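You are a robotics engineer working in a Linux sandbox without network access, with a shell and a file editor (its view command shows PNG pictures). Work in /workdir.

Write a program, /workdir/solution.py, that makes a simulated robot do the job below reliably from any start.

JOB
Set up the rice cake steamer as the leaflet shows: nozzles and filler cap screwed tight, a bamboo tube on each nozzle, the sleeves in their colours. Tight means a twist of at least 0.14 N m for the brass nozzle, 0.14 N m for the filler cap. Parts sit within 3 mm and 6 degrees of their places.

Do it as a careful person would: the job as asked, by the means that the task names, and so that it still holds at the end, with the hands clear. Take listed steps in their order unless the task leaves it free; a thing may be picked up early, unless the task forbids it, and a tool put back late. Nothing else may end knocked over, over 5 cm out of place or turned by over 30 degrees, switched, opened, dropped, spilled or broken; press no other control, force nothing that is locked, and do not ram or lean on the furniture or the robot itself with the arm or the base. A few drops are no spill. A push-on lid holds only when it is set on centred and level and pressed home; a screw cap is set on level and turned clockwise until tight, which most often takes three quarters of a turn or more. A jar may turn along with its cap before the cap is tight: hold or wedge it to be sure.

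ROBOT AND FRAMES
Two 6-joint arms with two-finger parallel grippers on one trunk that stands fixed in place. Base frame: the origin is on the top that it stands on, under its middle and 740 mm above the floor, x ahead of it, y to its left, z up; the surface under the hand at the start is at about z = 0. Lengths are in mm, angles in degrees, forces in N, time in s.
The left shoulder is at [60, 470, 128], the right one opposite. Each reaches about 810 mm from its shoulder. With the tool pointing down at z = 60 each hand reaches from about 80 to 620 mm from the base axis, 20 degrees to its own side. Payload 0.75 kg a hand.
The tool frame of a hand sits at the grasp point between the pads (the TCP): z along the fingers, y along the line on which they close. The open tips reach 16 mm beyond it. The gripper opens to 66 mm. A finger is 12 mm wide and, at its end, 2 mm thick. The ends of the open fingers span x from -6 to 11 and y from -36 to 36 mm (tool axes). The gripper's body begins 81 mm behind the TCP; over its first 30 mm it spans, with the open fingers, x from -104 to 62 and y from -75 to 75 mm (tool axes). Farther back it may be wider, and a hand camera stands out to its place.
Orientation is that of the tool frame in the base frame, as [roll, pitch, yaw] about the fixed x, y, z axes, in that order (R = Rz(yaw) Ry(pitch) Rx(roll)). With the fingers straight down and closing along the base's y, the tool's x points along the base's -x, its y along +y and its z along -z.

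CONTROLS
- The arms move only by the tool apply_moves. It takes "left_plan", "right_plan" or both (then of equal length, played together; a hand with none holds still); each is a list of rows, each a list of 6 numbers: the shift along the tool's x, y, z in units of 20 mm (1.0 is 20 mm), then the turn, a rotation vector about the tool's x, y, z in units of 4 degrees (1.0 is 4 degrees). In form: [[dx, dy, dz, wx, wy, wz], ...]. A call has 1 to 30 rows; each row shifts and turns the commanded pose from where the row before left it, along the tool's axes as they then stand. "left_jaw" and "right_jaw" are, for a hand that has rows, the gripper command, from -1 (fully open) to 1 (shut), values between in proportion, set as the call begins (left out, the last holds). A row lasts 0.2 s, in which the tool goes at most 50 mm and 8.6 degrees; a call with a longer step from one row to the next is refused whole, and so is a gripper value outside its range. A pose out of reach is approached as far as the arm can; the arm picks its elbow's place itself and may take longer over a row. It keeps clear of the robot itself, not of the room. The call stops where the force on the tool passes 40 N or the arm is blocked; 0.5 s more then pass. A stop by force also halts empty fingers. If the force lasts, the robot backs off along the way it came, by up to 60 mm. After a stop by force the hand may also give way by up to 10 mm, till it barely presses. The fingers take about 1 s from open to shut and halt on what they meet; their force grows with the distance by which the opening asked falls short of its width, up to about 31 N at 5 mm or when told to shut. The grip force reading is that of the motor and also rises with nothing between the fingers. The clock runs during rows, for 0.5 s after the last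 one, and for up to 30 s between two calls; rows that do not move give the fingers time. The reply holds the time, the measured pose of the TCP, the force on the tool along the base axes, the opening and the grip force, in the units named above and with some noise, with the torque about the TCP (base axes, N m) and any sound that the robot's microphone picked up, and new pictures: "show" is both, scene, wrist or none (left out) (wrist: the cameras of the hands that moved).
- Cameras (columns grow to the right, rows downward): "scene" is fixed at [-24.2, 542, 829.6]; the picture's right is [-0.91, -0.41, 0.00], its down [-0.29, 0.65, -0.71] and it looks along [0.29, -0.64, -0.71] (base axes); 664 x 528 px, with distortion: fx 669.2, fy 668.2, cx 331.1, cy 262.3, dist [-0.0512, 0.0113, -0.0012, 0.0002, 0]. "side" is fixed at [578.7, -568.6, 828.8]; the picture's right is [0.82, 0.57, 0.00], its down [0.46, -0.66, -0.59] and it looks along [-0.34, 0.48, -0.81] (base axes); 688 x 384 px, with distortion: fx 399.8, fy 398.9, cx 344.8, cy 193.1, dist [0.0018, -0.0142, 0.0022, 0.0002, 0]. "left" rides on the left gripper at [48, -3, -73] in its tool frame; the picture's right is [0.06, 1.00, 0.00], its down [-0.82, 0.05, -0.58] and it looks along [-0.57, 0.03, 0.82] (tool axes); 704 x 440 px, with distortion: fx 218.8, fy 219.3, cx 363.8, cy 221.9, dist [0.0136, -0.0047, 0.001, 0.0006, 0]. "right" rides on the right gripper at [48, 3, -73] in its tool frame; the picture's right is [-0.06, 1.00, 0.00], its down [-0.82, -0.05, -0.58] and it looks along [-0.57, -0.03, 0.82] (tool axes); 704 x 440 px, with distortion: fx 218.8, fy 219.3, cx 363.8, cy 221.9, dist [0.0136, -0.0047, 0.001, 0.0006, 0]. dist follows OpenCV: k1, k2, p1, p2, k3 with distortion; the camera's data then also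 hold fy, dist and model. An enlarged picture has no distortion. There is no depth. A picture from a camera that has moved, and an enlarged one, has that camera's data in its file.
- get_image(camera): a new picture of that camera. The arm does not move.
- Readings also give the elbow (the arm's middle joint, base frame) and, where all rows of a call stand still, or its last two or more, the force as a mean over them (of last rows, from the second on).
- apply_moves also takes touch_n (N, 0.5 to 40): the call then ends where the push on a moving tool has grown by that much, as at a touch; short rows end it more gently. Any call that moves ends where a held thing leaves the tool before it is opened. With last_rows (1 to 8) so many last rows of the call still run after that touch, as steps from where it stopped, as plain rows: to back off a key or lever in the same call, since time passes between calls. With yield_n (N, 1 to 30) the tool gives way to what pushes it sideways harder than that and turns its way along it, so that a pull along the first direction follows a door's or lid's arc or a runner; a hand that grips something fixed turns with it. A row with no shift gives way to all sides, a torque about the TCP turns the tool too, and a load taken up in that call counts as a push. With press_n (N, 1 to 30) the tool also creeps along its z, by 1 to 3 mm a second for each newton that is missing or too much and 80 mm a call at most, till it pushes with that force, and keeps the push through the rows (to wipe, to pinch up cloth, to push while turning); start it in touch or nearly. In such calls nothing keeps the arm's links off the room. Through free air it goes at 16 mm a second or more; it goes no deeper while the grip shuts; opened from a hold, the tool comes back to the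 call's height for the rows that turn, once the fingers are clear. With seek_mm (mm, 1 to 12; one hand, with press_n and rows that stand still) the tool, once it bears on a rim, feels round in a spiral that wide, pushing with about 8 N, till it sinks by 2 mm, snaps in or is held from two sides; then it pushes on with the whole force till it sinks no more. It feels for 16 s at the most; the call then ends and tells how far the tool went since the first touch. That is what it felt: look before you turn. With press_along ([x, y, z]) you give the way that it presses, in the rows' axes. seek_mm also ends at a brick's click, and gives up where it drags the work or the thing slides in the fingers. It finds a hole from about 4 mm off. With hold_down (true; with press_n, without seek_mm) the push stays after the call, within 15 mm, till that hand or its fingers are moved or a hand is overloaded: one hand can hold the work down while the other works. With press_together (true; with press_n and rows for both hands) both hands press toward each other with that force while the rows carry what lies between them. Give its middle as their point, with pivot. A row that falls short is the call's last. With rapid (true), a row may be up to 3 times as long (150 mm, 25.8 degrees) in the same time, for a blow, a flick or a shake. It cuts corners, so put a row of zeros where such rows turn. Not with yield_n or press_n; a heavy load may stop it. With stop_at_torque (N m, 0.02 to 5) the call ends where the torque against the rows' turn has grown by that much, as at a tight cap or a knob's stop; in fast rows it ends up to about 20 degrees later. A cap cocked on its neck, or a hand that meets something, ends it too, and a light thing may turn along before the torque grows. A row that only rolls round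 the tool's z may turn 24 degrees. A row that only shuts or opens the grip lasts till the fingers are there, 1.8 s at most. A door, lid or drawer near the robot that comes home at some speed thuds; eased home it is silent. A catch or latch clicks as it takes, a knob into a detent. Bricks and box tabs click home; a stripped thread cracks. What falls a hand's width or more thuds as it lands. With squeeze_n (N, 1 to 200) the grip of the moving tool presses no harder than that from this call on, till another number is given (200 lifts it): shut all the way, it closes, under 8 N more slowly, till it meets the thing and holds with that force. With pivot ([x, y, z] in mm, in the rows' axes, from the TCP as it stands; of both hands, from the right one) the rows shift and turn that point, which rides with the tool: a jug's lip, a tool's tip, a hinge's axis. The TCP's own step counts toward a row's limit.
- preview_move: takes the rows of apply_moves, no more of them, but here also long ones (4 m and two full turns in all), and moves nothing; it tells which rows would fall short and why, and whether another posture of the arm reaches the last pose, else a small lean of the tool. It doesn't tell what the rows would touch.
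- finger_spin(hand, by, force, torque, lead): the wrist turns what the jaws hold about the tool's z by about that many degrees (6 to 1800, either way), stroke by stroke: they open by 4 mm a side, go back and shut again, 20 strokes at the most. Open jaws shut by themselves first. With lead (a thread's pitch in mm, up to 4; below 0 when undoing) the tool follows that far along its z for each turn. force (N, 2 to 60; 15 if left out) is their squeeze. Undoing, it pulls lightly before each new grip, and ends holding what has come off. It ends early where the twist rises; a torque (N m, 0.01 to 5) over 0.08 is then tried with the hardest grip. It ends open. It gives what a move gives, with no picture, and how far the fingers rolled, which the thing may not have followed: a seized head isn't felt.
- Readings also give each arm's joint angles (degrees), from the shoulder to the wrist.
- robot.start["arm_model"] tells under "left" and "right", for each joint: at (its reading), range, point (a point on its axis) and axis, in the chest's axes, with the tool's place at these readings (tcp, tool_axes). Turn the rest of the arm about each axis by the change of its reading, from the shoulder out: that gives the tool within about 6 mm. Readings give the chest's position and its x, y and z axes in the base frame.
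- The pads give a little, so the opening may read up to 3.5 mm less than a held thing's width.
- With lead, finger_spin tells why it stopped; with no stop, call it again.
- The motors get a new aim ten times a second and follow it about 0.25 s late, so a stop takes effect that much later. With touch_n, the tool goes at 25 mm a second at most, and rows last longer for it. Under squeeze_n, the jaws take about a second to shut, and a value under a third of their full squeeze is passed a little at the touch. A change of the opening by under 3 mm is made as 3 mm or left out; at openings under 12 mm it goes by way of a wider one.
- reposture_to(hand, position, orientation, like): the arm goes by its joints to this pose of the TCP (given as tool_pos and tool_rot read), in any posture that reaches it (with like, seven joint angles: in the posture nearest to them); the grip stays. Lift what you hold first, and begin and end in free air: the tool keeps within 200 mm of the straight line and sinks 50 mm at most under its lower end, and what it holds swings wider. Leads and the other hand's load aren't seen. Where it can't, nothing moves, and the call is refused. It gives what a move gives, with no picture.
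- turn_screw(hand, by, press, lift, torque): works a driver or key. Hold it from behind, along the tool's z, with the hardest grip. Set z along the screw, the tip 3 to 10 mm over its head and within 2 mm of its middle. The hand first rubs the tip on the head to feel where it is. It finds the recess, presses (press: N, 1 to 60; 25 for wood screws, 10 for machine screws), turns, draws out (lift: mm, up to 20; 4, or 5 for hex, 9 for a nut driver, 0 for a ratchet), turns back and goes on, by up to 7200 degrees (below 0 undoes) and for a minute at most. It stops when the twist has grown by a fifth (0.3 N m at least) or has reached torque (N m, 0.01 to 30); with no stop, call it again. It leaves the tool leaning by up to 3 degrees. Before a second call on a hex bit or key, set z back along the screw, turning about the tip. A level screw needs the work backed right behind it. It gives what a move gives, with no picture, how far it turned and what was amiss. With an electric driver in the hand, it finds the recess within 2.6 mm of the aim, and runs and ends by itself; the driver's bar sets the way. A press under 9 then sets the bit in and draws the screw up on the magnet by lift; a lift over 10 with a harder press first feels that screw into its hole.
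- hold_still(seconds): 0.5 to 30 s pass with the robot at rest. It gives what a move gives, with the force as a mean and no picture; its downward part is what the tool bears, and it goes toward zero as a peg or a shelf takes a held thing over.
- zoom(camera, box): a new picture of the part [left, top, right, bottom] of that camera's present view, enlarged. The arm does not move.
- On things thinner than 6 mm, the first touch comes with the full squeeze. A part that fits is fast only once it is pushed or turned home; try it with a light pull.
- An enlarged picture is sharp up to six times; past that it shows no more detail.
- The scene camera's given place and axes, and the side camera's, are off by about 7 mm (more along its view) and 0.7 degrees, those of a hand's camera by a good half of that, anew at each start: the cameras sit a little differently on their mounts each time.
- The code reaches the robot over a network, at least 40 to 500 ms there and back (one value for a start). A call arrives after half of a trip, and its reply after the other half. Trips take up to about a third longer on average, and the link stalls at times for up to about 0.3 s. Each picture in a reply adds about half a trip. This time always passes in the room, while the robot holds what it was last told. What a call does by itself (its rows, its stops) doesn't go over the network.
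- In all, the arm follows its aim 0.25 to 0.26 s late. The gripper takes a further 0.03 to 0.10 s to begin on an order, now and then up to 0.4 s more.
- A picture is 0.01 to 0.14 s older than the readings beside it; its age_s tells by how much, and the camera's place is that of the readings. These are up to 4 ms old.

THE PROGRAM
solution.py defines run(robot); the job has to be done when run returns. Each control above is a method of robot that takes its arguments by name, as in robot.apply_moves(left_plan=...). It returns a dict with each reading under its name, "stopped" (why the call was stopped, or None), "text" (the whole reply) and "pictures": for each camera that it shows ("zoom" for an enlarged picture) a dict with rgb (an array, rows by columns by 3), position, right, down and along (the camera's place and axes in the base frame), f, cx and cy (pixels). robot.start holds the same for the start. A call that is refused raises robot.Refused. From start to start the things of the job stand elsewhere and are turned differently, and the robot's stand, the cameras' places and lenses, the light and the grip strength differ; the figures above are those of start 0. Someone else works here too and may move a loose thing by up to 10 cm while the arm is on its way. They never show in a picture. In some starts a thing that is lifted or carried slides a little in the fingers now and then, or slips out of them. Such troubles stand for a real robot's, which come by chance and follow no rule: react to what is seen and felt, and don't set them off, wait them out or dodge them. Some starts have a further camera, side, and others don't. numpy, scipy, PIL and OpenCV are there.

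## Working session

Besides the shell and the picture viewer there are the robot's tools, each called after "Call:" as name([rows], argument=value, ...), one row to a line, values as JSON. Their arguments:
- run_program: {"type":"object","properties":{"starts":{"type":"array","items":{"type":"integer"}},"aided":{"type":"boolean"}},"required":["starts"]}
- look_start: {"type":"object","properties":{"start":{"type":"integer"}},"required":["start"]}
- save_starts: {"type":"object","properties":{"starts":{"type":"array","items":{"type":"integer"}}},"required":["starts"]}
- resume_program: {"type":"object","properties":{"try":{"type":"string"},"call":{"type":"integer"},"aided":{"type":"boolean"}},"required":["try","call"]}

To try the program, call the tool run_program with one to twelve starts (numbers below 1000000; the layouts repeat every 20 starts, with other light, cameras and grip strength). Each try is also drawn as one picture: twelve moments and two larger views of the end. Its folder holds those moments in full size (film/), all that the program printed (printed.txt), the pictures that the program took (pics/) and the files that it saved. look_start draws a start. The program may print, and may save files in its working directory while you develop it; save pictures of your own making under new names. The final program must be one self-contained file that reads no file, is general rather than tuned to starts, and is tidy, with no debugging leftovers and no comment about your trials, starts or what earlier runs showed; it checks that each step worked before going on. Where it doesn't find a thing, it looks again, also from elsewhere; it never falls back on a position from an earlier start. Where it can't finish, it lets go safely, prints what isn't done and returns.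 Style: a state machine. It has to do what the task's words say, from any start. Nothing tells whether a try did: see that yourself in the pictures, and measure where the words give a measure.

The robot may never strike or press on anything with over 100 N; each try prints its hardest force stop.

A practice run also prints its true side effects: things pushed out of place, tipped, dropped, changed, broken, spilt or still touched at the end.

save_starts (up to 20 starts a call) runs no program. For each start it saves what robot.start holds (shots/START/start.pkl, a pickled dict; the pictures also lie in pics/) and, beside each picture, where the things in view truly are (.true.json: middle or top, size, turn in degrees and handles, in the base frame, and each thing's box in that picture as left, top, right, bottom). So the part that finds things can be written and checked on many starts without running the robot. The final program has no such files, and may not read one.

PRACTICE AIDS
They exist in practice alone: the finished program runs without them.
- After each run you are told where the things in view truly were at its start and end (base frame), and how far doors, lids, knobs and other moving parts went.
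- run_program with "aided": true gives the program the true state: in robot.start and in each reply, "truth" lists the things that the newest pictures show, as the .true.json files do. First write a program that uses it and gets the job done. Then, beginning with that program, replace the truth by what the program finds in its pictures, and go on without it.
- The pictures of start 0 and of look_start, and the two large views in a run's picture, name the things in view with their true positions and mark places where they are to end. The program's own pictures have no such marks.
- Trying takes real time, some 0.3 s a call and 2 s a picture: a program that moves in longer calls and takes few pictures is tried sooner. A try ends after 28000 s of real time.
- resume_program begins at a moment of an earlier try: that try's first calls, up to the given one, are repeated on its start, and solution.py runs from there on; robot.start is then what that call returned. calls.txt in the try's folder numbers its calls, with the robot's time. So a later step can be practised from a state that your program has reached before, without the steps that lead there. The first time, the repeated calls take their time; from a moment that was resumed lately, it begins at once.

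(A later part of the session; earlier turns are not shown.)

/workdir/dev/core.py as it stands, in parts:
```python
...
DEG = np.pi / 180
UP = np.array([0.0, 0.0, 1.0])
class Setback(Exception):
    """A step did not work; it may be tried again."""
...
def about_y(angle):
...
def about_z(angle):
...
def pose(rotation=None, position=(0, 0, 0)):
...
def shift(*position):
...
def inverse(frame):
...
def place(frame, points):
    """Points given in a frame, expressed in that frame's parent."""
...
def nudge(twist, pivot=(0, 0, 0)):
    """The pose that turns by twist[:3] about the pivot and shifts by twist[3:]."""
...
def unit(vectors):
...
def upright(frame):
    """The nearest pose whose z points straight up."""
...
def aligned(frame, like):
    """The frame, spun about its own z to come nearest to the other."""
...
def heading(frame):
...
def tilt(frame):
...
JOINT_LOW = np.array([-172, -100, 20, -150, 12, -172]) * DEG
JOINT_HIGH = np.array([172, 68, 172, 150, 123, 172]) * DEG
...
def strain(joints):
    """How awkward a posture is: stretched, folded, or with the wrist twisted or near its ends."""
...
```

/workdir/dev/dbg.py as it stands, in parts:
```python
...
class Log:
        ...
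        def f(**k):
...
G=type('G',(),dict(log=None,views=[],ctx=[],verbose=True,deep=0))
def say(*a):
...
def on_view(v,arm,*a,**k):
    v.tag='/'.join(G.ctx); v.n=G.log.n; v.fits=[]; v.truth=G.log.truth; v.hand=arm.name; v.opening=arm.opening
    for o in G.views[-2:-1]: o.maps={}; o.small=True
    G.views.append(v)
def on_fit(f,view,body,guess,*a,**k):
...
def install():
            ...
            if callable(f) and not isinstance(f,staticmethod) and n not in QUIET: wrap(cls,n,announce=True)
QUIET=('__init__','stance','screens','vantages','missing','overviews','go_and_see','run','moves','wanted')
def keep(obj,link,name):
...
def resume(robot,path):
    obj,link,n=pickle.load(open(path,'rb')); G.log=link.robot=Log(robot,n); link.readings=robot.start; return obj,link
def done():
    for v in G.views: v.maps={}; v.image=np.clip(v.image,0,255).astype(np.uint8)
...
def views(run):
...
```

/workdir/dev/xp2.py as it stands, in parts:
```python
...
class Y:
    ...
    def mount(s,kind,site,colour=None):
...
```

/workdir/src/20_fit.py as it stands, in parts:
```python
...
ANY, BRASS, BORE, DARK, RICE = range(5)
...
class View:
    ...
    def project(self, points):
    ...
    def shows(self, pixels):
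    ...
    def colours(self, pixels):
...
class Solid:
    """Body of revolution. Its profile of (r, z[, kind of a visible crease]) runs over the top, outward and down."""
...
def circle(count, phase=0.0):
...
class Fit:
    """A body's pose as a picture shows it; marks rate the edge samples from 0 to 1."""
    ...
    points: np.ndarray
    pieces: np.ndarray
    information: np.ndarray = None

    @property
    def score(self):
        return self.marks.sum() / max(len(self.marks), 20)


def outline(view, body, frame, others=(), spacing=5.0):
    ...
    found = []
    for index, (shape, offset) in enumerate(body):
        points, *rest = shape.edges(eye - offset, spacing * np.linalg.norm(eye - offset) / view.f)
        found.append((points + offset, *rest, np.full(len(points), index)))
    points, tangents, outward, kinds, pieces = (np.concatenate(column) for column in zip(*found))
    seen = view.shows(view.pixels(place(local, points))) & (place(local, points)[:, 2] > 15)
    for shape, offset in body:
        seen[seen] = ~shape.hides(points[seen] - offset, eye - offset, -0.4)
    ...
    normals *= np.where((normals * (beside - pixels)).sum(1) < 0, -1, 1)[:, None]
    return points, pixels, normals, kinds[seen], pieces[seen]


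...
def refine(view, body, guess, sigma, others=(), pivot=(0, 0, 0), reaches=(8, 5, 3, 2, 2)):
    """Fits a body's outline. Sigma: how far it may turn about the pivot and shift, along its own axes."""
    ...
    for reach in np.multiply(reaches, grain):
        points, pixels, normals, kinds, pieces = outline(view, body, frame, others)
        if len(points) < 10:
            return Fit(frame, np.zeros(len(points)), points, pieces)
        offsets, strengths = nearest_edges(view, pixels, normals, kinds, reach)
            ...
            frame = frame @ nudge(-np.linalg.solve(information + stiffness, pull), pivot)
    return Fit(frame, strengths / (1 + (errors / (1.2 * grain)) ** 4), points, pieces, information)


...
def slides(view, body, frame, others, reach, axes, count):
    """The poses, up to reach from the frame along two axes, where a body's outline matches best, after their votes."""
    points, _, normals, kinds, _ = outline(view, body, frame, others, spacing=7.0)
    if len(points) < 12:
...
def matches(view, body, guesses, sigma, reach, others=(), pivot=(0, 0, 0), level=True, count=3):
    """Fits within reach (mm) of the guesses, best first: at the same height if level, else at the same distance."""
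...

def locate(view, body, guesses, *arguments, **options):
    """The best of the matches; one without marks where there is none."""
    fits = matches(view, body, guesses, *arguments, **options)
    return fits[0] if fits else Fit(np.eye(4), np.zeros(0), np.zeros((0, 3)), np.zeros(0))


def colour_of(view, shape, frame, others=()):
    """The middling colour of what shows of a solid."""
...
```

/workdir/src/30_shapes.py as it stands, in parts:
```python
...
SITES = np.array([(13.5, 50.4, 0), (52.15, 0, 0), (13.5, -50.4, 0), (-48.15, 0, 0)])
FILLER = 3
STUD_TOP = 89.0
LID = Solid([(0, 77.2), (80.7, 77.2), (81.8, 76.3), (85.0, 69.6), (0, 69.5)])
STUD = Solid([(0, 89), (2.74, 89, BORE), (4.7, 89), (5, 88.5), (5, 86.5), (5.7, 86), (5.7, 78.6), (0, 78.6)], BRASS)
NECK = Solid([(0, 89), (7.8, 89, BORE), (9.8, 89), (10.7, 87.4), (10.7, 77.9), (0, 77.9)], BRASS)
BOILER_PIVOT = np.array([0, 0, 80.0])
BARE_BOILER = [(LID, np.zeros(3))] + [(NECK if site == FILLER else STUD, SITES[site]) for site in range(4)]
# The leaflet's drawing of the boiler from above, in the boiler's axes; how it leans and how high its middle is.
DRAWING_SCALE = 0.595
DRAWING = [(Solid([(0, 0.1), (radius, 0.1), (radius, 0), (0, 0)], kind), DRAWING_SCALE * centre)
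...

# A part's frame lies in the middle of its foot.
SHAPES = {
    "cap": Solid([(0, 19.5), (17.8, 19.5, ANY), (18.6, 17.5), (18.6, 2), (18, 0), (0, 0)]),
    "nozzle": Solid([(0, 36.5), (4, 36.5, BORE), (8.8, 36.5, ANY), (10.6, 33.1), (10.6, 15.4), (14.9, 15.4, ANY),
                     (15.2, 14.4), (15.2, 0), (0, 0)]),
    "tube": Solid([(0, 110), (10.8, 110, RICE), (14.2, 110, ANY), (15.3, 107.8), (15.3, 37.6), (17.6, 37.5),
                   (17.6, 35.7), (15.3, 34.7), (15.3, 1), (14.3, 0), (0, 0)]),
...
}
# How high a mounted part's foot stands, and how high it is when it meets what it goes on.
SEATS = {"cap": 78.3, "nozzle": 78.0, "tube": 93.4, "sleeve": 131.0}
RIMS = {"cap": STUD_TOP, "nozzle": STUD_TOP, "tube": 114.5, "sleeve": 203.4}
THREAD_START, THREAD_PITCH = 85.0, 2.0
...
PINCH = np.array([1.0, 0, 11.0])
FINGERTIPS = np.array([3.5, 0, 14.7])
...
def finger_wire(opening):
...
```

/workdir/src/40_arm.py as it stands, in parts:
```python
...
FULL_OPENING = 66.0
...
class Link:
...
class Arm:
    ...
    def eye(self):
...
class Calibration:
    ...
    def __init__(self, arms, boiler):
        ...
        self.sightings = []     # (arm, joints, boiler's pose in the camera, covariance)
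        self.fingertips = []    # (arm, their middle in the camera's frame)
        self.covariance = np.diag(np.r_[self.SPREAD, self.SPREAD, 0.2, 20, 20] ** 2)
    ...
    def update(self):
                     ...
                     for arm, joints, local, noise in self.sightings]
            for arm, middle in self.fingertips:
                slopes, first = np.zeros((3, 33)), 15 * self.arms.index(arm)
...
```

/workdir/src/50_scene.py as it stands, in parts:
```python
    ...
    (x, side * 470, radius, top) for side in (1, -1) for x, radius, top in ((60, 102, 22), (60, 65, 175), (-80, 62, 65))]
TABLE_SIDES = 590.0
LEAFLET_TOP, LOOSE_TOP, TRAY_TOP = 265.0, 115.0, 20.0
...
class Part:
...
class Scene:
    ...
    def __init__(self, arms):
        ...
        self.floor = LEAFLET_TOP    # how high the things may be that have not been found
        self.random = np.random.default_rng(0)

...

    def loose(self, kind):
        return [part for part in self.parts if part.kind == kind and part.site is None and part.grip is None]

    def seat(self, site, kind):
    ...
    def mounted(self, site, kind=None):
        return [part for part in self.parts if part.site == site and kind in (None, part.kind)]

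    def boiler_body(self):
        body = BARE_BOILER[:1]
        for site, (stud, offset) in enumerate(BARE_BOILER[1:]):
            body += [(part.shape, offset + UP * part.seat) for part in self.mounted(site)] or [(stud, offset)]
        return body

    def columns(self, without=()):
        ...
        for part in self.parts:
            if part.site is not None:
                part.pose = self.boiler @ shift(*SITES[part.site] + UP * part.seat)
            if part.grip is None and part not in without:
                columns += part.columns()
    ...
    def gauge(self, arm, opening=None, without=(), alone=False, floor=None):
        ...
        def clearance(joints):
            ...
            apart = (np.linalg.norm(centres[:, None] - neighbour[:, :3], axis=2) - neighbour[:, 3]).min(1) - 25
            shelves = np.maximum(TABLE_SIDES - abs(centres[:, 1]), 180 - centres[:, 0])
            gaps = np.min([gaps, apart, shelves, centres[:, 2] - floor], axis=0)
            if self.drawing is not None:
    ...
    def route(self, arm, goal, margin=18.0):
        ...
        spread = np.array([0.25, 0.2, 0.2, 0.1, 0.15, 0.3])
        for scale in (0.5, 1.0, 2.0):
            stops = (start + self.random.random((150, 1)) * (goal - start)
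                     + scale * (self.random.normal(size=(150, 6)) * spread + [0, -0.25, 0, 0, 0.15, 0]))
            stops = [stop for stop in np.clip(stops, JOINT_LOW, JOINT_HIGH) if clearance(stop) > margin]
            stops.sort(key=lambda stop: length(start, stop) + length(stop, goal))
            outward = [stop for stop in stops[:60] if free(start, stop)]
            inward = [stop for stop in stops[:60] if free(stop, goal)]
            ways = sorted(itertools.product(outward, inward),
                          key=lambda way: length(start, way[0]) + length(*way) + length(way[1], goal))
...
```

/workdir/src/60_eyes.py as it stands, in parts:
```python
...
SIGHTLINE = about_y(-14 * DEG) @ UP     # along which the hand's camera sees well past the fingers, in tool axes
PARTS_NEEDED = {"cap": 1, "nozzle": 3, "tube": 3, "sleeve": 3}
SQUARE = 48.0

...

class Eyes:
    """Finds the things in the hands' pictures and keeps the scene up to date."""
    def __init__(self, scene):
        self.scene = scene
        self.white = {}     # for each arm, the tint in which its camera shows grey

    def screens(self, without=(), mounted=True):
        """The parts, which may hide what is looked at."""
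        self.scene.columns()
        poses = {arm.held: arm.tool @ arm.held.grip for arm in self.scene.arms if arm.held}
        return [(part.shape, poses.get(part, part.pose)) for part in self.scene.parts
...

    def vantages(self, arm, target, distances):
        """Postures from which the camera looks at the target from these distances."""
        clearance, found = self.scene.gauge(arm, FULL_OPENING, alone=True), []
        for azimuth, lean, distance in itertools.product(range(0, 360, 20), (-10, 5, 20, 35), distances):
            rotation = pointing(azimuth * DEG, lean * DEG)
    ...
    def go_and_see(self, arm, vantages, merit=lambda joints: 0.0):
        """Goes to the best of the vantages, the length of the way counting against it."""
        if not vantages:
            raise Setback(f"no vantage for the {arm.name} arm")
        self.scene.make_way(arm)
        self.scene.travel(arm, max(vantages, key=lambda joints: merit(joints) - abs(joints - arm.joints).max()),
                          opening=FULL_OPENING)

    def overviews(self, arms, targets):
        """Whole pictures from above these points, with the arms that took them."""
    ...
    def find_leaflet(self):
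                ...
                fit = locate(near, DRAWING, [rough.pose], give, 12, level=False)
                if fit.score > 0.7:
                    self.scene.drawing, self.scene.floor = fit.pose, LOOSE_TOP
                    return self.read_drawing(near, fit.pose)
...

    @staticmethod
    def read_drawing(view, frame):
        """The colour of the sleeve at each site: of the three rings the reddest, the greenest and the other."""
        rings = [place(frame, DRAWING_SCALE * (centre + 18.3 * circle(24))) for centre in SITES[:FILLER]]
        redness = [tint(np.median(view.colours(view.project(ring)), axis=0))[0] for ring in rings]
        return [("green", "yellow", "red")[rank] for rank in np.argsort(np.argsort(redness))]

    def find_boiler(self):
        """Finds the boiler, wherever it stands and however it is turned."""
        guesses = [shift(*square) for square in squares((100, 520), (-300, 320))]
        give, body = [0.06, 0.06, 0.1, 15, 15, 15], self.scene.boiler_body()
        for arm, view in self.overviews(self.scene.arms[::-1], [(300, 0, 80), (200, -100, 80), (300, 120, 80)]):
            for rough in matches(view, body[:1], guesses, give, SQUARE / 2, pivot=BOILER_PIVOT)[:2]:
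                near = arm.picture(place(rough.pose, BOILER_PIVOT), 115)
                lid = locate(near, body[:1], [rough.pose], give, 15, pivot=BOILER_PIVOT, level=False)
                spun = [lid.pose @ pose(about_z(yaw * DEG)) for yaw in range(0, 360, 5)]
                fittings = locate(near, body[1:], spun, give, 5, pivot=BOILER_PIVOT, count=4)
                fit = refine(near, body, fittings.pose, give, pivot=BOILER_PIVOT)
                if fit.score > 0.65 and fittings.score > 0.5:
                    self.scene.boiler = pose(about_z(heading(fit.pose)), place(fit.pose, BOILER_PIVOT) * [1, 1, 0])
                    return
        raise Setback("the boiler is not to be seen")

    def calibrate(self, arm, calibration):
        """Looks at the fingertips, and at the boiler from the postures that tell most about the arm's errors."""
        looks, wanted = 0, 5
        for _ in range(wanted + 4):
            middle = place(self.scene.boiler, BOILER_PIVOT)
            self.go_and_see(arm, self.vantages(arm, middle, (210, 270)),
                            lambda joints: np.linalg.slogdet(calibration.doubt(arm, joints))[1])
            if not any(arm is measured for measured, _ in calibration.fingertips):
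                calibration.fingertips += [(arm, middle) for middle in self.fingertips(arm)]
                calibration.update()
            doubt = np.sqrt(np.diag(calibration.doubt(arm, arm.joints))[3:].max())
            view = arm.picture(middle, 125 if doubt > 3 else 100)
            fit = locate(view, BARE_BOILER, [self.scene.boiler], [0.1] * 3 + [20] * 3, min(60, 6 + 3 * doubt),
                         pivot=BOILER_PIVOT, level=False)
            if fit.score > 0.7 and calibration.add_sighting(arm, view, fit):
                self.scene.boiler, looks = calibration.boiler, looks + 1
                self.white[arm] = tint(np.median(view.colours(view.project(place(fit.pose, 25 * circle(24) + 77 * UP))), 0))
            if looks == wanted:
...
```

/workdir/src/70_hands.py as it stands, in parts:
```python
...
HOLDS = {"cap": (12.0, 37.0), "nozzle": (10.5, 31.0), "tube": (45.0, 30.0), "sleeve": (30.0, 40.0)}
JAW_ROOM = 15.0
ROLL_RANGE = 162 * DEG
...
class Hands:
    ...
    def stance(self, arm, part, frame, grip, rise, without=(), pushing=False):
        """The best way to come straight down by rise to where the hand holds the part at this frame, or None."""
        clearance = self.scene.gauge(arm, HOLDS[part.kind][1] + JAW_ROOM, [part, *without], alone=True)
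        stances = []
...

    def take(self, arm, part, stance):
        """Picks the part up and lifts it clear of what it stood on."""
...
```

```bash
cd /workdir && python3 - <<'E'
p='src/30_shapes.py'; s=open(p).read()
a=s.index("DRAWING_SCALE = "); b=s.index("# A part's frame lies")
s=s[:a]+'''DRAWN_SITES = 0.595 * SITES
DRAWING = [(Solid([(0, 0.1), (radius, 0.1), (radius, 0), (0, 0)], kind), centre) for radius, kind, centre
           in zip((51, 11.1, 11.1, 11.1, 11.1), (DARK, ANY, ANY, ANY, DARK), [np.zeros(3), *DRAWN_SITES])]
DRAWING_POSE = pose(about_y(-60 * DEG), (0, 0, 66))

'''+s[b:]
s=s.replace('''# How high a mounted''','''# What there is of each kind and colour: how many, and the least and the most of their tint.
STOCK = {("cap", None): (1, (-0.6, -0.3), (0.35, 0.45)),
         ("nozzle", None): (3, (-0.15, 0.45), (0.6, 2.0)),
         ("tube", None): (3, (0.0, 0.05), (0.6, 0.95)),
         ("sleeve", "red"): (1, (0.65, -0.3), (1.6, 0.75)),
         ("sleeve", "yellow"): (1, (0.1, 0.85), (0.65, 2.0)),
         ("sleeve", "green"): (1, (-0.9, 0.25), (0.1, 1.2))}
# How high a mounted''')
open(p,'w').write(s)

p='src/50_scene.py'; s=open(p).read()
s=s.replace('''            shelves = np.maximum(TABLE_SIDES - abs(centres[:, 1]), 180 - centres[:, 0])
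            gaps = np.min([gaps, apart, shelves, centres[:, 2] - floor], axis=0)''','''            gaps = np.min([gaps, apart, TABLE_SIDES - abs(centres[:, 1]), centres[:, 2] - floor], axis=0)''')
s=s.replace("TABLE_SIDES = 590.0","TABLE_SIDES = 600.0")
s=s.replace('''            stops = [stop for stop in np.clip(stops, JOINT_LOW, JOINT_HIGH) if clearance(stop) > margin]
            stops.sort(key=lambda stop: length(start, stop) + length(stop, goal))
            outward = [stop for stop in stops[:60] if free(start, stop)]
            inward = [stop for stop in stops[:60] if free(stop, goal)]
''','''            stops = [stop for stop in np.clip(stops, JOINT_LOW, JOINT_HIGH) if clearance(stop) > margin]
            stops = sorted(stops, key=lambda stop: length(start, stop) + length(stop, goal))[:60] + drawn_in
            outward = [stop for stop in stops if free(start, stop)]
            inward = [stop for stop in stops if free(stop, goal)]
''')
s=s.replace('''        for scale in (0.5, 1.0, 2.0):
''','''        drawn_in = [np.r_[end[0], arm.rest[1:5], end[5]] for end in (start, goal, arm.rest)]
        for scale in (0.5, 1.0, 2.0):
''')
s=s.replace('''    def loose(self, kind):
        return [part for part in self.parts if part.kind == kind and part.site is None and part.grip is None]
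''','''    def loose(self, kind, colour):
        return [part for part in self.parts if (part.kind, part.colour, part.site) == (kind, colour, None)]

    def missing(self):
        return [sort for sort, (count, *_) in STOCK.items()
                if sum((part.kind, part.colour) == sort for part in self.parts) < count]

    def forget(self, part):
        """Gives up a part's place: it has to be looked for."""
        self.parts.remove(part)
        self.last_seen, self.floor = part.middle, LOOSE_TOP
''')
s=s.replace('''        self.random = np''','''        self.last_seen = None       # where a missing part was
        self.random = np''')
s=s.replace('''    def boiler_body(self):
        body = BARE_BOILER[:1]
        for site, (stud, offset) in enumerate(BARE_BOILER[1:]):
            body += [(part.shape, offset + UP * part.seat) for part in self.mounted(site)] or [(stud, offset)]
        return body
''','''    def boiler_body(self, without=None):
        """The boiler with what is mounted on it, but for one site."""
        body = BARE_BOILER[:1]
        for site, (stud, offset) in enumerate(BARE_BOILER[1:]):
            if site != without:
                body += [(part.shape, offset + UP * part.seat) for part in self.mounted(site)] or [(stud, offset)]
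        return body

    def move_boiler(self, frame):
        for part in self.parts:
            if part.site is not None:
                part.pose = frame @ inverse(self.boiler) @ part.pose
        self.boiler = frame
''')
s=s.replace('''            if part.site is not None:
                part.pose = self.boiler @ shift(*SITES[part.site] + UP * part.seat)
            if part.grip''','''            if part.grip''')
s=s.replace('''    @property
    def shape(self):''','''    def __str__(self):
        return f"the {self.colour} sleeve" if self.colour else f"the {self.kind}"

    @property
    def shape(self):''')
open(p,'w').write(s)

p='src/60_eyes.py'; s=open(p).read()
s=s.replace('''PARTS_NEEDED = {"cap": 1, "nozzle": 3, "tube": 3, "sleeve": 3}
''','')
s=s.replace('''class Eyes:''','''def level(frame):
    """The boiler's frame set upright on the table, its lid staying where it is."""
    return pose(about_z(heading(frame)), place(frame, BOILER_PIVOT) * [1, 1, 0])


def fit_boiler(view, body, guess, reach, yaws):
    """Fits the lid, then the fittings on it, turned by any of these angles, and then the whole."""
    give = [0.08, 0.08, 0.05, 15, 15, 15]
    lid = locate(view, body[:1], [guess], give, reach, pivot=BOILER_PIVOT, level=False)
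    spun = [aligned(lid.pose, guess) @ pose(about_z(yaw * DEG)) for yaw in yaws]
    fits = matches(view, body[1:], spun, give, 10, pivot=BOILER_PIVOT, count=5)
    return best_of([refine(view, body, fit.pose, give, pivot=BOILER_PIVOT) for fit in fits[:2]])


class Eyes:''')
s=s.replace('''        self.white = {}     # for each arm, the tint in which its camera shows grey
''','')
s=s.replace('''        self.scene.columns()
        poses''','''        poses''')
s=s.replace('''    def vantages(self, arm, target, distances):
        """Postures from which the camera looks at the target from these distances."""
        clearance, found = self.scene.gauge(arm, FULL_OPENING, alone=True), []
        for azimuth, lean, distance in itertools.product(range(0, 360, 20), (-10, 5, 20, 35), distances):''','''    def vantages(self, arm, target, distances, step=20):
        """Postures from which the camera looks at the target from these distances."""
        clearance, found = self.scene.gauge(arm, FULL_OPENING, alone=True), []
        for azimuth, lean, distance in itertools.product(range(0, 360, step), (-10, 5, 20, 35), distances):''')
s=s.replace('''        if not vantages:
            raise Setback(f"no vantage for the {arm.name} arm")
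        self.scene.make_way(arm)
        self.scene.travel(arm, max(vantages, key=lambda joints: merit(joints) - abs(joints - arm.joints).max()),
                          opening=FULL_OPENING)
''','''        if not vantages:
            raise Setback(f"no vantage for the {arm.name} arm")
        start = arm.joints
        self.scene.make_way(arm)
        self.scene.travel(arm, max(vantages, key=lambda joints: merit(joints) - abs(joints - start).max()),
                          opening=None if arm.held else FULL_OPENING)
''')
s=s.replace("if fit.score > 0.7:\n                    self.scene.drawing","if fit.score > 0.65:\n                    self.scene.drawing")
s=s.replace("rings = [place(frame, DRAWING_SCALE * (centre + 18.3 * circle(24))) for centre in SITES[:FILLER]]","rings = [place(frame, centre + 10.2 * circle(24)) for centre in DRAWN_SITES[:FILLER]]")
a=s.index("        give, body = [0.06, 0.06"); b=s.index('        raise Setback("the boiler is not to be seen")')
s=s[:a]+'''        give, body = [0.06, 0.06, 0.1, 15, 15, 15], self.scene.boiler_body()
        for arm, view in self.overviews(self.scene.arms[::-1], [(270, -30, 80), (200, -100, 80), (300, 120, 80)]):
            for rough in matches(view, body[:1], guesses, give, SQUARE / 2, pivot=BOILER_PIVOT)[:2]:
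                near = arm.picture(place(rough.pose, BOILER_PIVOT), 125)
                fit = fit_boiler(near, body, rough.pose, 20, range(0, 360, 5))
                if fit.score > 0.7:
                    return self.scene.move_boiler(level(fit.pose))
'''+s[b:]
a=s.index("        looks, wanted = 0, 5"); b=s.index("    @staticmethod\n    def fingertips")
s=s[:a]+'''        looks, failed = 0, []

        def merit(joints):
            return (np.linalg.slogdet(calibration.doubt(arm, joints))[1]
                    - 9 * sum(abs(joints - other).max() < 0.3 for other in failed))

        while looks < 5 or not calibration.fingertips.get(arm, np.zeros(0)).size:
            if len(failed) > 3 or looks > 8:
                raise Setback(f"the {arm.name} arm could not be calibrated")
            middle = place(self.scene.boiler, BOILER_PIVOT)
            self.go_and_see(arm, self.vantages(arm, middle, (210, 270)), merit)
            if arm not in calibration.fingertips:
                self.sight_fingertips(arm, calibration)
            doubt = np.sqrt(np.diag(calibration.doubt(arm, arm.joints))[3:].max())
            view = arm.picture(middle, 130 if doubt > 3 else 100)
            fit = fit_boiler(view, BARE_BOILER, self.scene.boiler, min(60, 8 + 3 * doubt), (-6, -3, 0, 3, 6))
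            if fit.score > 0.7 and calibration.add_sighting(arm, view, fit):
                self.scene.boiler, looks = calibration.boiler, looks + 1
            else:
                failed.append(arm.joints)

'''+s[b:]
s=s.replace("while looks < 5 or not calibration.fingertips.get(arm, np.zeros(0)).size:","while looks < 5 or arm not in calibration.fingertips:")
a=s.index("    @staticmethod\n    def fingertips")
s=s[:a]+'''    @staticmethod
    def sight_fingertips(arm, calibration):
        view = arm.picture(place(arm.tool, FINGERTIPS), 62)
        view.pose, view.masked[:] = arm.mount, 0
        guesses = [shift(*arm.mount[:3, 2] * depth) for depth in (-10, -5, 0, 5, 10)]
        fit = locate(view, finger_wire(arm.opening), guesses, [0.003] * 3 + [5] * 3, 13,
                     pivot=FINGERTIPS, level=False, count=8)
        if fit.score > 0.75:
            calibration.fingertips[arm] = place(inverse(arm.mount) @ fit.pose, FINGERTIPS)
            calibration.update()

    def search(self):
        """Looks over the table, first where the missing parts are likeliest, till none is missing."""
        scene, table = self.scene, squares((-70, 560), (-528, 540))
        columns = scene.columns(scene.parts)
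        free = (np.linalg.norm(table[:, None, :2] - columns[:, :2], axis=2) > columns[:, 2]).all(1)
        table = table[free & (place(inverse(scene.drawing), table)[:, 2] > 0)]
        centre, spread = (scene.boiler[:3, 3], 300) if scene.last_seen is None else (scene.last_seen, 100)
        chances = np.exp(-np.linalg.norm((table - centre)[:, :2], axis=1) / spread)
        targets = [*itertools.product((40, 220, 400), (-380, -190, 0, 190, 380), [20.0]), centre * [1, 1, 0]]
        stops = [(arm, joints, scene.in_sight(arm, joints, table + 20 * UP)) for arm in scene.arms
                 for target in targets if target[1] * arm.side > -100
                 for joints in self.vantages(arm, np.array(target), (400,), step=45)]
        for _ in range(min(16, len(stops))):
            if not scene.missing():
                break
            starts = {arm: arm.joints for arm in scene.arms}
            arm, joints, seen = stops.pop(np.argmax([chances @ seen / (3 + abs(joints - starts[arm]).max())
                                                     for arm, joints, seen in stops]))
            self.go_and_see(arm, [joints])
            view = arm.picture(place(arm.tool @ arm.eye, (0, -140, 400)), 220)
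            self.spot_parts(arm, view, table[view.shows(view.project(table + 20 * UP))])
            chances[seen] *= 0.15
        if scene.missing():
            raise Setback("not to be seen: " + ", ".join(str(Part(kind, None, colour)) for kind, colour in scene.missing()))
        scene.floor = TRAY_TOP

    def spot_parts(self, arm, view, spots):
        """Adds the missing parts that show at these spots and still look right when enlarged."""
        give, guesses = [0.003, 0.003, 0.001, 10, 10, 2], [shift(*spot + 2 * UP) for spot in spots]
        found = [(fit, Part(kind, fit.pose)) for kind in {kind for kind, _ in self.scene.missing()}
                 for fit in matches(view, [(SHAPES[kind], np.zeros(3))], guesses, give, SQUARE / 2, count=14)]
        for rough, part in sorted(found, key=lambda entry: -entry[0].score):
            if rough.score > 0.68 and self.is_missing(view, part):
                near = arm.picture(part.middle, part.shape.high / 2 + 25)
                fit = locate(near, part.body, [part.pose], give, 8, self.screens())
                part.pose = upright(fit.pose)
                if fit.score > 0.7 and self.is_missing(near, part):
                    self.scene.parts.append(part)

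    def is_missing(self, view, part):
        """Whether a part stands free and is coloured like a missing one. It is given that one's colour."""
        if any(np.linalg.norm((other.middle - part.middle)[:2]) < 28 for other in self.scene.parts):
            return False
        seen = tint(colour_of(view, part.shape, part.pose, self.screens()))
        for kind, colour in self.scene.missing():
            _, least, most = STOCK[kind, colour]
            if kind == part.kind and (seen > least).all() and (seen < most).all():
                part.colour = colour
                return True
        return False

    def sight(self, arm, part, reach):
        """Finds a loose part exactly, within reach of where it was last seen."""
        view = arm.picture(part.middle, part.shape.high / 2 + 10 + reach)
        fit = locate(view, part.body, [part.pose], [0.003, 0.003, 0.001, 20, 20, 0.7], reach, self.screens([part]))
        if fit.score < 0.55 or np.linalg.norm(fit.pose[:3, 3] - part.pose[:3, 3]) > 1.5 * reach:
            self.scene.forget(part)
            raise Setback(f"{part} is not where it was")
        part.pose = upright(fit.pose)

    def sight_boiler(self, arm, site=None):
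        """Finds the boiler exactly, going by all but what is at the site. Returns the picture."""
        scene = self.scene
        tallest = max([part.top for part in scene.parts if part.site is not None] + [STUD_TOP])
        view = arm.picture(place(scene.boiler, UP * (20 + 0.6 * tallest)), 75 + tallest / 3)
        screens = self.screens(mounted=False) + [(part.shape, part.pose) for part in scene.mounted(site) if site is not None]
        arguments = view, scene.boiler_body(site)
        give = [0.004, 0.004, 0.02, 4, 4, 1.5]
        fit = refine(*arguments, level(scene.boiler), give, screens, BOILER_PIVOT)
        if fit.score < 0.8:
            spun = [level(scene.boiler) @ pose(about_z(yaw * DEG)) for yaw in (-6, -3, 0, 3, 6)]
            fit = best_of([fit, locate(*arguments, spun, give, 20, screens, BOILER_PIVOT, count=5)])
        if fit.score < 0.55:
            raise Setback("the boiler is not where it was")
        scene.move_boiler(fit.pose)
        return view

    def sight_held(self, arm):
        """Measures how the part lies in the fingers."""
        part, pivot = arm.held, UP * HOLDS[arm.held.kind][0]
        view = arm.picture(place(arm.tool @ part.grip, UP * min(part.shape.high / 2, 25)), part.shape.high / 2 + 24)
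        guess, give = view.tool @ part.grip, [0.006, 0.04, 0.001, 3, 1, 3]
        fit = refine(view, part.body, guess, give, pivot=pivot, reaches=(16, 10, 7, 5, 3, 2))
        if fit.score < 0.8:
            slid = [guess @ nudge(np.array([0, swing * DEG, 0, 0, 0, sink]), pivot)
                    for swing in range(-20, 21, 5) for sink in (-7, 0)]
            fit = best_of([fit, locate(view, part.body, slid, give, 9, pivot=pivot, level=False, count=8)])
        if fit.score < 0.5:
            raise Setback(f"{part} is not to be made out in the fingers")
        part.grip = aligned(inverse(view.tool) @ fit.pose, part.grip)

    def sight_seat(self, arm, site, kind):
        """The pose at which a part of this kind will sit at the site, as seen from close by."""
        below = max(self.scene.mounted(site), key=lambda part: part.seat, default=None)
        shape, foot = (below.shape, below.seat) if below else (NECK if site == FILLER else STUD, 0.0)
        guess = below.pose if kind == "sleeve" else self.scene.boiler @ shift(*SITES[site] + UP * foot)
        view = arm.picture(place(guess, UP * (shape.high - 10)), 45 if kind == "sleeve" else 25)
        give = 0.015 if kind == "sleeve" else 0.001
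        fit = refine(view, [(shape, np.zeros(3))], guess, [give, give, 0.001, 1, 1, 0.5], self.screens([below]),
                     UP * shape.low, (12, 8, 5, 3, 2))
        return (fit.pose if fit.score > 0.5 else guess) @ shift(0, 0, SEATS[kind] - foot)

    def follow(self, arm, part):
        """Finds a part on the boiler from between the fingers; the boiler has moved as that part has."""
        view = arm.picture(part.middle, part.shape.high / 2 + 22)
        fit = locate(view, part.body, [part.pose], [0.003, 0.003, 0.001, 4, 4, 0.5], 6, self.screens([part]))
        if fit.score < 0.45:
            raise Setback(f"{part} is not to be made out on the boiler")
        self.scene.move_boiler(shift(*(fit.pose - part.pose)[:2, 3], 0) @ self.scene.boiler)

    def inspect(self, arm, part):
        """Measures from aside how a part sits on the boiler. Tells whether it is in its place."""
        scene, height = self.scene, part.shape.high
        marks = place(part.pose, np.outer([max(0.1 * height, 92 - part.seat), height], UP))

        def merit(joints):
            sightline = unit(place(arm.chain(joints)[0], arm.eye[:3, 3]) - part.middle)
            return (2 * scene.in_sight(arm, joints, marks, scene.mounted(part.site)).sum()
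                    - 8 * max(0, sightline[2] - 0.8) - 0.3 * strain(joints))

        self.go_and_see(arm, self.vantages(arm, (part.middle + place(scene.boiler, BOILER_PIVOT)) / 2, (200, 250)), merit)
        view = self.sight_boiler(arm, part.site)
        seat, screens = scene.seat(part.site, part.kind), self.screens([part])
        if part.kind == "sleeve":
            tube = scene.mounted(part.site, "tube")[0]
            seat = tube.pose @ shift(0, 0, SEATS["sleeve"] - tube.seat)
        heights = np.arange(0, RIMS[part.kind] - SEATS[part.kind], 3.0)
        fit = best_of([refine(view, part.body, seat @ shift(0, 0, z), [0.05, 0.05, 0.001, 0.7, 0.7, 3], screens, 10 * UP)
                       for z in heights])
        if fit.score < 0.5:
            scene.forget(part)
            raise Setback(f"{part} is not on the boiler")
        local = inverse(scene.boiler) @ fit.pose
        part.pose, part.seat = fit.pose, local[2, 3]
        offset = place(local, UP * height / 2) - SITES[part.site] - UP * (SEATS[part.kind] + height / 2)
        return np.linalg.norm(offset) < 2.2 and tilt(local) < (2.2 if part.kind == "tube" else 4.5) * DEG
'''
open(p,'w').write(s)

p='src/20_fit.py'; s=open(p).read()
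s=s.replace('''def locate(view, body, guesses, *arguments, **options):
    """The best of the matches; one without marks where there is none."""
    fits = matches(view, body, guesses, *arguments, **options)
    return fits[0] if fits else Fit(np.eye(4), np.zeros(0), np.zeros((0, 3)), np.zeros(0))
''','''def best_of(fits):
    return max(fits, key=lambda fit: fit.score, default=Fit(np.eye(4), np.zeros(0), np.zeros((0, 3))))


def locate(*arguments, **options):
    return best_of(matches(*arguments, **options))
''')
s=s.replace("    pieces: np.ndarray\n","").replace("points, pieces)","points)").replace("points, pieces, information)","points, information)")
s=s.replace("points, pixels, normals, kinds, pieces = outline","points, pixels, normals, kinds = outline").replace("points, _, normals, kinds, _ = outline","points, _, normals, kinds = outline")
s=s.replace("kinds[seen], pieces[seen]","kinds[seen]").replace("points, tangents, outward, kinds, pieces = (","points, tangents, outward, kinds = (")
s=s.replace("for index, (shape, offset) in enumerate(body):","for shape, offset in body:").replace("found.append((points + offset, *rest, np.full(len(points), index)))","found.append((points + offset, *rest))")
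open(p,'w').write(s)

p='src/40_arm.py'; s=open(p).read()
s=s.replace("self.fingertips = []    # (arm, their middle in the camera's frame)","self.fingertips = {}    # for each arm, their middle in the camera's frame").replace("for arm, middle in self.fingertips:","for arm, middle in self.fingertips.items():")
open(p,'w').write(s)
p='src/50_scene.py'; s=open(p).read()
s=s.replace("if part.site is not None:\n                part.pose = frame","if part.site is not None:\n                part.pose = frame")
open(p,'w').write(s)

p='src/70_hands.py'; s=open(p).read()
s=s.replace("[part, *without], alone=True)","[part, *without], alone=True, floor=-5)")
a=s.index("    def take(self")
s=s[:a]+'''    def approach(self, arm, part, stance):
        """Brings the open fingers down around a part and shuts them."""
        stack = [part] if part.site is None else self.scene.mounted(part.site)
        clear = max(other.top for other in stack) - place(stance.tool, PINCH)[2] + 14

        def tool():
            return aligned(part.pose, stance.frame) @ inverse(stance.grip)

        self.scene.make_way(arm)
        self.scene.travel(arm, arm.above(stance.tool, clear + 35), opening=HOLDS[part.kind][1] + JAW_ROOM)
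        if part.site is None:
            self.eyes.sight(arm, part, 22)
        arm.settle(shift(0, 0, clear) @ tool(), PINCH, 2.5)
        if part.site is None:
            self.eyes.sight(arm, part, 3)
        else:
            self.eyes.follow(arm, part)
        arm.glide(shift(0, 0, 7) @ tool(), 0.25)
        arm.settle(tool(), PINCH, 1.2, tries=3)
        self.grasp(arm, part, aligned(part.pose, stance.frame))

    def grasp(self, arm, part, frame):
        height, width = HOLDS[part.kind]
        arm.touching = True
        arm.set_jaws(0)
        part.grip = inverse(arm.tool) @ frame
        part.grip[1, 3] -= place(part.grip, UP * height)[1]
        arm.held = part
        if abs(arm.opening - width) > 4:
            raise Setback(f"the fingers missed {part}")

    def lift(self, arm):
        tool = arm.tool
        for z in (4, 10, 18):
            arm.glide(shift(0, 0, z) @ tool, 0.1)
        arm.touching = False
        arm.play([arm.above(tool, 45)], 0.3)

    def release(self, arm):
        part = arm.held
        part.pose, part.grip, arm.held = arm.tool @ part.grip, None, None
        arm.let_go(HOLDS[part.kind][1] + JAW_ROOM)

    def withdraw(self, arm, part):
        """Rises till the fingers are clear of the part and of what it is on."""
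        tool, stack = arm.tool, [part] if part.site is None else self.scene.mounted(part.site)
        arm.glide(shift(0, 0, 8) @ tool)
        arm.glide(shift(0, 0, max(other.top for other in stack) - place(tool, PINCH)[2] + 14) @ tool, 0.3)

    def hover(self, arm, stance, rise):
        """Brings the held part over its place, and looks at the boiler and at how the part lies in the fingers."""
        self.scene.make_way(arm)
        self.scene.travel(arm, arm.above(stance.tool, rise + 50), pace=0.7)
        self.eyes.sight_held(arm)
        self.eyes.sight_boiler(arm)

    def put_down(self, arm, frame):
        part = arm.held
        arm.glide(shift(0, 0, 22) @ frame @ inverse(part.grip), 0.3)
        self.eyes.sight_held(arm)
        tool = frame @ inverse(part.grip)
        arm.settle(shift(0, 0, 6) @ tool, part.grip[:3, 3], 2.0)
        arm.touching = True
        arm.glide(tool, 0.1)
        arm.glide(tool, 0.1, force=3.0)
        self.release(arm)
        part.pose = pose(None, (*part.pose[:2, 3], frame[2, 3]))
        self.withdraw(arm, part)

    def enter(self, arm, seat):
        """Lowers the held part along the seat's axis till its foot is past the rim of what it goes on."""
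        part = arm.held
        rim, depth = RIMS[part.kind] - SEATS[part.kind], DEPTHS[part.kind]

        def tool(height):
            return seat @ shift(0, 0, height) @ inverse(part.grip)

        arm.glide(tool(rim + 15), 0.3)
        self.eyes.sight_held(arm)
        arm.glide(tool(rim + 8))
        arm.settle(tool(rim + 3), part.grip[:3, 3], 0.7)
        arm.touching = True
        arm.glide(tool(rim - depth), 0.08)
        arm.glide(tool(rim - depth), 0.08, force=3.0)
        if arm.miss(tool(rim - depth), part.grip[:3, 3])[2] > 0.7 * depth:
            raise Setback(f"{part} did not go on")

    def screw(self, arm, part):
        """Turns the held part, stroke by stroke, till it is tight."""
        grip = grip_for(part.kind, 0)
        for _ in range(8):
            start = arm.joints[5]
            stopped = arm.roll(ROLL_RANGE - start, 18 * DEG, stop_at_torque=0.13)
            tight = (stopped or arm.twist() > 0.12) and self.tighten(arm)
            part.seat = max(SEATS[part.kind], part.seat - THREAD_PITCH * (arm.joints[5] - start) / (2 * np.pi))
            self.release(arm)
            part.pose = self.scene.boiler @ shift(*SITES[part.site] + UP * part.seat)
            if tight:
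                return
            arm.roll(-ROLL_RANGE - arm.joints[5], 24 * DEG)
            self.eyes.follow(arm, part)
            frame = aligned(part.pose, arm.tool @ grip)
            arm.settle(frame @ inverse(grip), PINCH, 1.0, tries=3)
            self.grasp(arm, part, frame)
        raise Setback(f"{part} does not get tight")

    def tighten(self, arm):
        """Turns on in small steps. Tells whether the twist got, and stayed, well past tight."""
        held = 0
        for _ in range(24):
            twist = arm.twist()
            held = held + 1 if twist > TIGHT + 0.11 else 0
            if held == 3:
                return True
            if arm.joints[5] > ROLL_RANGE + 6 * DEG:
                break
            arm.roll((1.2 if twist > 0.2 else 2.5) * DEG, 4 * DEG)
        return False

    def push(self, arm, part, seat):
        """Presses the held tube straight down with a growing force, till it goes no farther."""
        force, trim, still = 6.0, np.zeros(3), 0
        for _ in range(30):
            height = place(inverse(seat), (arm.tool @ part.grip)[:3, 3])[2]
            goal = seat @ shift(0, 0, height) @ inverse(part.grip)
            arm.glide(shift(*trim) @ goal, force=force)
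            miss = arm.miss(goal, PINCH)
            trim = np.clip(trim - 0.6 * miss * [1, 1, 0], -6, 6)
            still = still + 1 if miss[2] > -0.5 and force >= MOST_PUSH else 0
            if still == 2:
                break
            force = min(MOST_PUSH, force + (3.0 if miss[2] > -2 else 1.0))
        self.release(arm)

    def slide(self, arm, part, seat):
        """Takes the held sleeve down its tube to the collar."""
        height = place(inverse(seat), (arm.tool @ part.grip)[:3, 3])[2]
        for z in np.linspace(height, 0, int(abs(height) / 15) + 2)[1:]:
            arm.glide(seat @ shift(0, 0, z) @ inverse(part.grip))
        arm.glide(seat @ inverse(part.grip), force=3.0)
        self.release(arm)
'''
s=s.replace("JAW_ROOM = 15.0","DEPTHS = {\"cap\": 4.0, \"nozzle\": 4.0, \"tube\": 4.0, \"sleeve\": 12.0}      # how far a part goes on by its own weight\nJAW_ROOM = 15.0")
open(p,'w').write(s)
E
cat > src/80_job.py <<'E'
# ---------------------------------------------------------------- the job

SCREWED = ("cap", "nozzle")
LEANS = np.array([0, 8, 16, 24, 32, 40]) * DEG
MOST_SETBACKS = 8       # for one step


@dataclass
class Move:
    """An arm takes a part to a site, or, with no site, to a spot from which it is taken anew."""
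    cost: float
    arm: Arm
    part: Part
    pick: Stance
    place: Stance
    site: int = None


class Planner:
    """Chooses the part, the arm and the grip."""

    def __init__(self, scene, hands):
        self.scene, self.hands = scene, hands

    def at_site(self, arm, part, grip, site):
        rise = RIMS[part.kind] - SEATS[part.kind] + 15
        return self.hands.stance(arm, part, self.scene.seat(site, part.kind), grip, rise, self.scene.mounted(site),
                                 pushing=part.kind == "tube")

    def at_spot(self, arm, part, grip, frame, without=()):
        return self.hands.stance(arm, part, frame, grip, part.shape.high - HOLDS[part.kind][0] + 15, without)

    def moves(self, part, origin, site=None, spot=None):
        """The ways to take the part from the origin to the site, or else to the spot."""
        for arm, lean in itertools.product(self.scene.arms, LEANS[:1] if spot is None and part.kind in SCREWED else LEANS):
            grip = grip_for(part.kind, lean)
            pick = self.at_spot(arm, part, grip, origin)
            place_ = pick and (self.at_site(arm, part, grip, site) if spot is None else self.at_spot(arm, part, grip, spot))
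            if place_:
                yield Move(pick.cost + place_.cost + 0.5 * (lean / (25 * DEG)) ** 2, arm, part, pick, place_, site)

    def spots(self, part):
        """Level places where a part can be left for a while."""
        middle = self.scene.boiler @ shift(0, 0, LID.high)
        taken = any(np.linalg.norm((other.middle - middle[:3, 3])[:2]) < 40 for other in self.scene.parts)
        return [] if taken else [middle]

    def first_move(self, parts, site):
        """The first move of the easiest way to get one of these parts to the site."""
        def cheapest(moves):
            return min(moves, key=lambda move: move.cost, default=None)

        ways = [move for part in parts for move in self.moves(part, part.pose, site)]
        if not ways or cheapest(ways).cost > 5:
            for part in parts:
                for spot in self.spots(part):
                    second = cheapest(self.moves(part, spot, site))
                    first = second and cheapest(self.moves(part, part.pose, spot=spot))
                    if first:
                        first.cost += second.cost + 1
                        ways.append(first)
        if not ways:
            raise Setback(f"{parts[0]} can't be brought to its place")
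        return cheapest(ways)


class Job:
    """The state machine. Each state is a method that returns the next one."""

    def __init__(self, robot):
        self.link = Link(robot)
        self.scene = Scene([Arm(self.link, "left"), Arm(self.link, "right")])
        self.eyes = Eyes(self.scene)
        self.hands = Hands(self.scene, self.eyes)
        self.planner = Planner(self.scene, self.hands)
        self.colours = None     # of the sleeves, site by site
        self.move = None
        self.setbacks = 0

    def run(self, state=None):
        state = state or self.get_bearings
        while state:
            try:
                state = state()
            except Setback as setback:
                print(f"Setback: {setback}")
                self.setbacks += 1
                state = self.recover if self.setbacks <= MOST_SETBACKS else self.give_up

    def steps_left(self):
        """The leaflet's steps that are not done, as (kind, site), the sites farthest from the loose parts first."""
        steps = []
        for kind in SHAPES:
            loose = [part.middle for part in self.scene.parts if part.kind == kind and part.site is None]
            shoulder = self.scene.nearest_arms(np.mean(loose, axis=0))[0].shoulder if loose else np.zeros(3)
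            sites = sorted([FILLER] if kind == "cap" else range(FILLER),
                           key=lambda site: -np.linalg.norm(self.scene.seat(site, kind)[:3, 3] - shoulder))
            steps += [(kind, site) for site in sites if not any(part.done for part in self.scene.mounted(site, kind))]
        return steps

    def get_bearings(self):
        """Finds the leaflet and the boiler, calibrates the arms on it, and reads the leaflet."""
        self.eyes.find_leaflet()
        self.eyes.find_boiler()
        calibration = Calibration(self.scene.arms, self.scene.boiler)
        for arm in self.scene.arms:
            self.eyes.calibrate(arm, calibration)
        self.colours = self.eyes.find_leaflet()
        return self.find_parts

    def find_parts(self):
        self.eyes.search()
        return self.choose

    def choose(self):
        """Picks the next step, and the move that begins it."""
        scene, steps = self.scene, self.steps_left()
        if scene.missing():
            return self.find_parts
        if not steps:
            return self.review
        unfinished = [part for part in scene.parts if part.site is not None and not part.done]
        if unfinished:
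            part = min(unfinished, key=lambda part: part.seat)
            self.move = self.planner.hold_again(part)
            return self.take_hold
        kind, site = steps[0]
        self.move = self.planner.first_move(scene.loose(kind, self.colours[site] if kind == "sleeve" else None), site)
        return self.fetch

    def fetch(self):
        move = self.move
        self.hands.approach(move.arm, move.part, move.pick)
        self.hands.lift(move.arm)
        return self.put_aside if move.site is None else self.set_on

    def put_aside(self):
        move = self.move
        self.hands.hover(move.arm, move.place, 0)
        self.hands.put_down(move.arm, move.place.frame)
        return self.choose

    def set_on(self):
        """Carries the part to its site and sets it on."""
        arm, part, site, stance = self.move.arm, self.move.part, self.move.site, self.move.place
        if part.kind in SCREWED:
            stance.frame = stance.frame @ pose(about_z(arm.reach(stance.tool)[5] + 150 * DEG))
        self.hands.hover(arm, stance, RIMS[part.kind] - SEATS[part.kind])
        stance.frame = aligned(self.eyes.sight_seat(arm, site, part.kind), stance.frame)
        self.hands.enter(arm, stance.frame)
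        part.site, part.seat = site, RIMS[part.kind] - DEPTHS[part.kind]
        return self.fasten

    def take_hold(self):
        """Grips a part that is on the boiler but not home."""
        self.hands.approach(self.move.arm, self.move.part, self.move.pick)
        self.move.place.frame = aligned(self.scene.seat(self.move.site, self.move.part.kind), self.move.pick.frame)
        return self.fasten

    def fasten(self):
        arm, part, seat = self.move.arm, self.move.part, self.move.place.frame
        if part.kind in SCREWED:
            self.hands.screw(arm, part)
        elif part.kind == "tube":
            self.hands.push(arm, part, seat)
        else:
            self.hands.slide(arm, part, seat)
        self.hands.withdraw(arm, part)
        return self.check

    def check(self):
        part = self.move.part
        part.done = self.eyes.inspect(self.move.arm, part)
        if not part.done:
            raise Setback(f"{part} is not home")
        self.setbacks = 0
        return self.choose

    def review(self):
        return self.finish

    def recover(self):
        return None

    def give_up(self):
        return None

    def finish(self):
        for arm in self.scene.arms:
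            self.scene.park(arm)
        print("The steamer is set up.")


def run(robot):
    Job(robot).run()
E
python3 - <<'E'
p='/workdir/src/50_scene.py'; s=open(p).read()
s=s.replace("        return [part for part in self.parts if part.site == site and kind in (None, part.kind)]","        return [part for part in self.parts if part.site is not None and part.site == site and kind in (None, part.kind)]")
open(p,'w').write(s)
p='/workdir/src/60_eyes.py'; s=open(p).read()
s=s.replace("for part in scene.mounted(site) if site is not None]","for part in scene.mounted(site)]")
open(p,'w').write(s)
p='/workdir/dev/dbg.py'; s=open(p).read()
s=s.replace("'run','moves','wanted')","'run','moves','is_missing','steps_left')")
s+='''
def drive(robot,path=None,state=None,stop=None):
    """Runs the job with checkpoints before some states."""
    install()
    if path: job,link=resume(robot,path)
    else: G.log=Log(robot); job=Job(G.log)
    if not hasattr(core,'kept'):
        core.kept=1
        for name in ('choose','set_on','fasten','find_parts','recover'):
            def hook(name,old=getattr(Job,name)):
                def new(self):
                    if stop and stop(self,name): return None
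                    keep(self,self.link,'k%03d_%s'%(G.log.n,name))
                    if name=='set_on': m=self.move; say('MOVE',m.part,m.site,m.arm.name,'cost %.1f %.1f'%(m.pick.cost,m.place.cost),'lean %.0f'%(180-tilt(m.pick.grip)/DEG))
                    return old(self)
                setattr(Job,name,new)
            hook(name)
    try: job.run(getattr(job,state or path.split('/')[-1][5:-4]) if path else None)
    except Exception: print(traceback.format_exc()[-700:])
    finally: done()
    print('left',job.steps_left() if job.colours else 'all','#',G.log.n)
'''
s=s.replace("def done():","def keep_none(): pass\ndef done():").replace("    for o in G.views[-2:-1]: o.maps={}; o.small=True\n","    for o in G.views[-12:-11]: o.maps={}; o.image=np.clip(o.image,0,255).astype(np.uint8) if 'spot' not in v.tag else o.image\n    for o in G.views[-40:-39]: o.maps={}; o.image=np.clip(o.image,0,255).astype(np.uint8)\n")
open(p,'w').write(s)
E
python3 build.py && python3 -c "
import sys; sys.path.insert(0,'dev')
from dbg import *
for s,n in ((104,11),(116,12)):
    v=views(f'018_start{s}')[n]; t=time.time(); f=fit_boiler(v,BARE_BOILER,level(v.fits[-1].pose),40,(-6,-3,0,3,6)); print(f.score,time.time()-t)
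for s,n in ((104,7),(116,7),(116,8)):
    v=views(f'018_start{s}')[n]; t=time.time(); f=fit_boiler(v,BARE_BOILER,v.fits[0].pose,20,range(0,360,5)); print(f.score,time.time()-t)
"
cat > solution.py <<'E'
import sys; sys.path.insert(0,'/workdir/dev')
from dbg import *
def run(robot): drive(robot)
E
```

```text
0.9560126549867407 1.0113105773925781
0.964581383872636 1.15529465675354
0.9673444687265013 1.8204419612884521
0.5008421642473015 1.699706792831421
0.9150766586778958 1.8217930793762207
```

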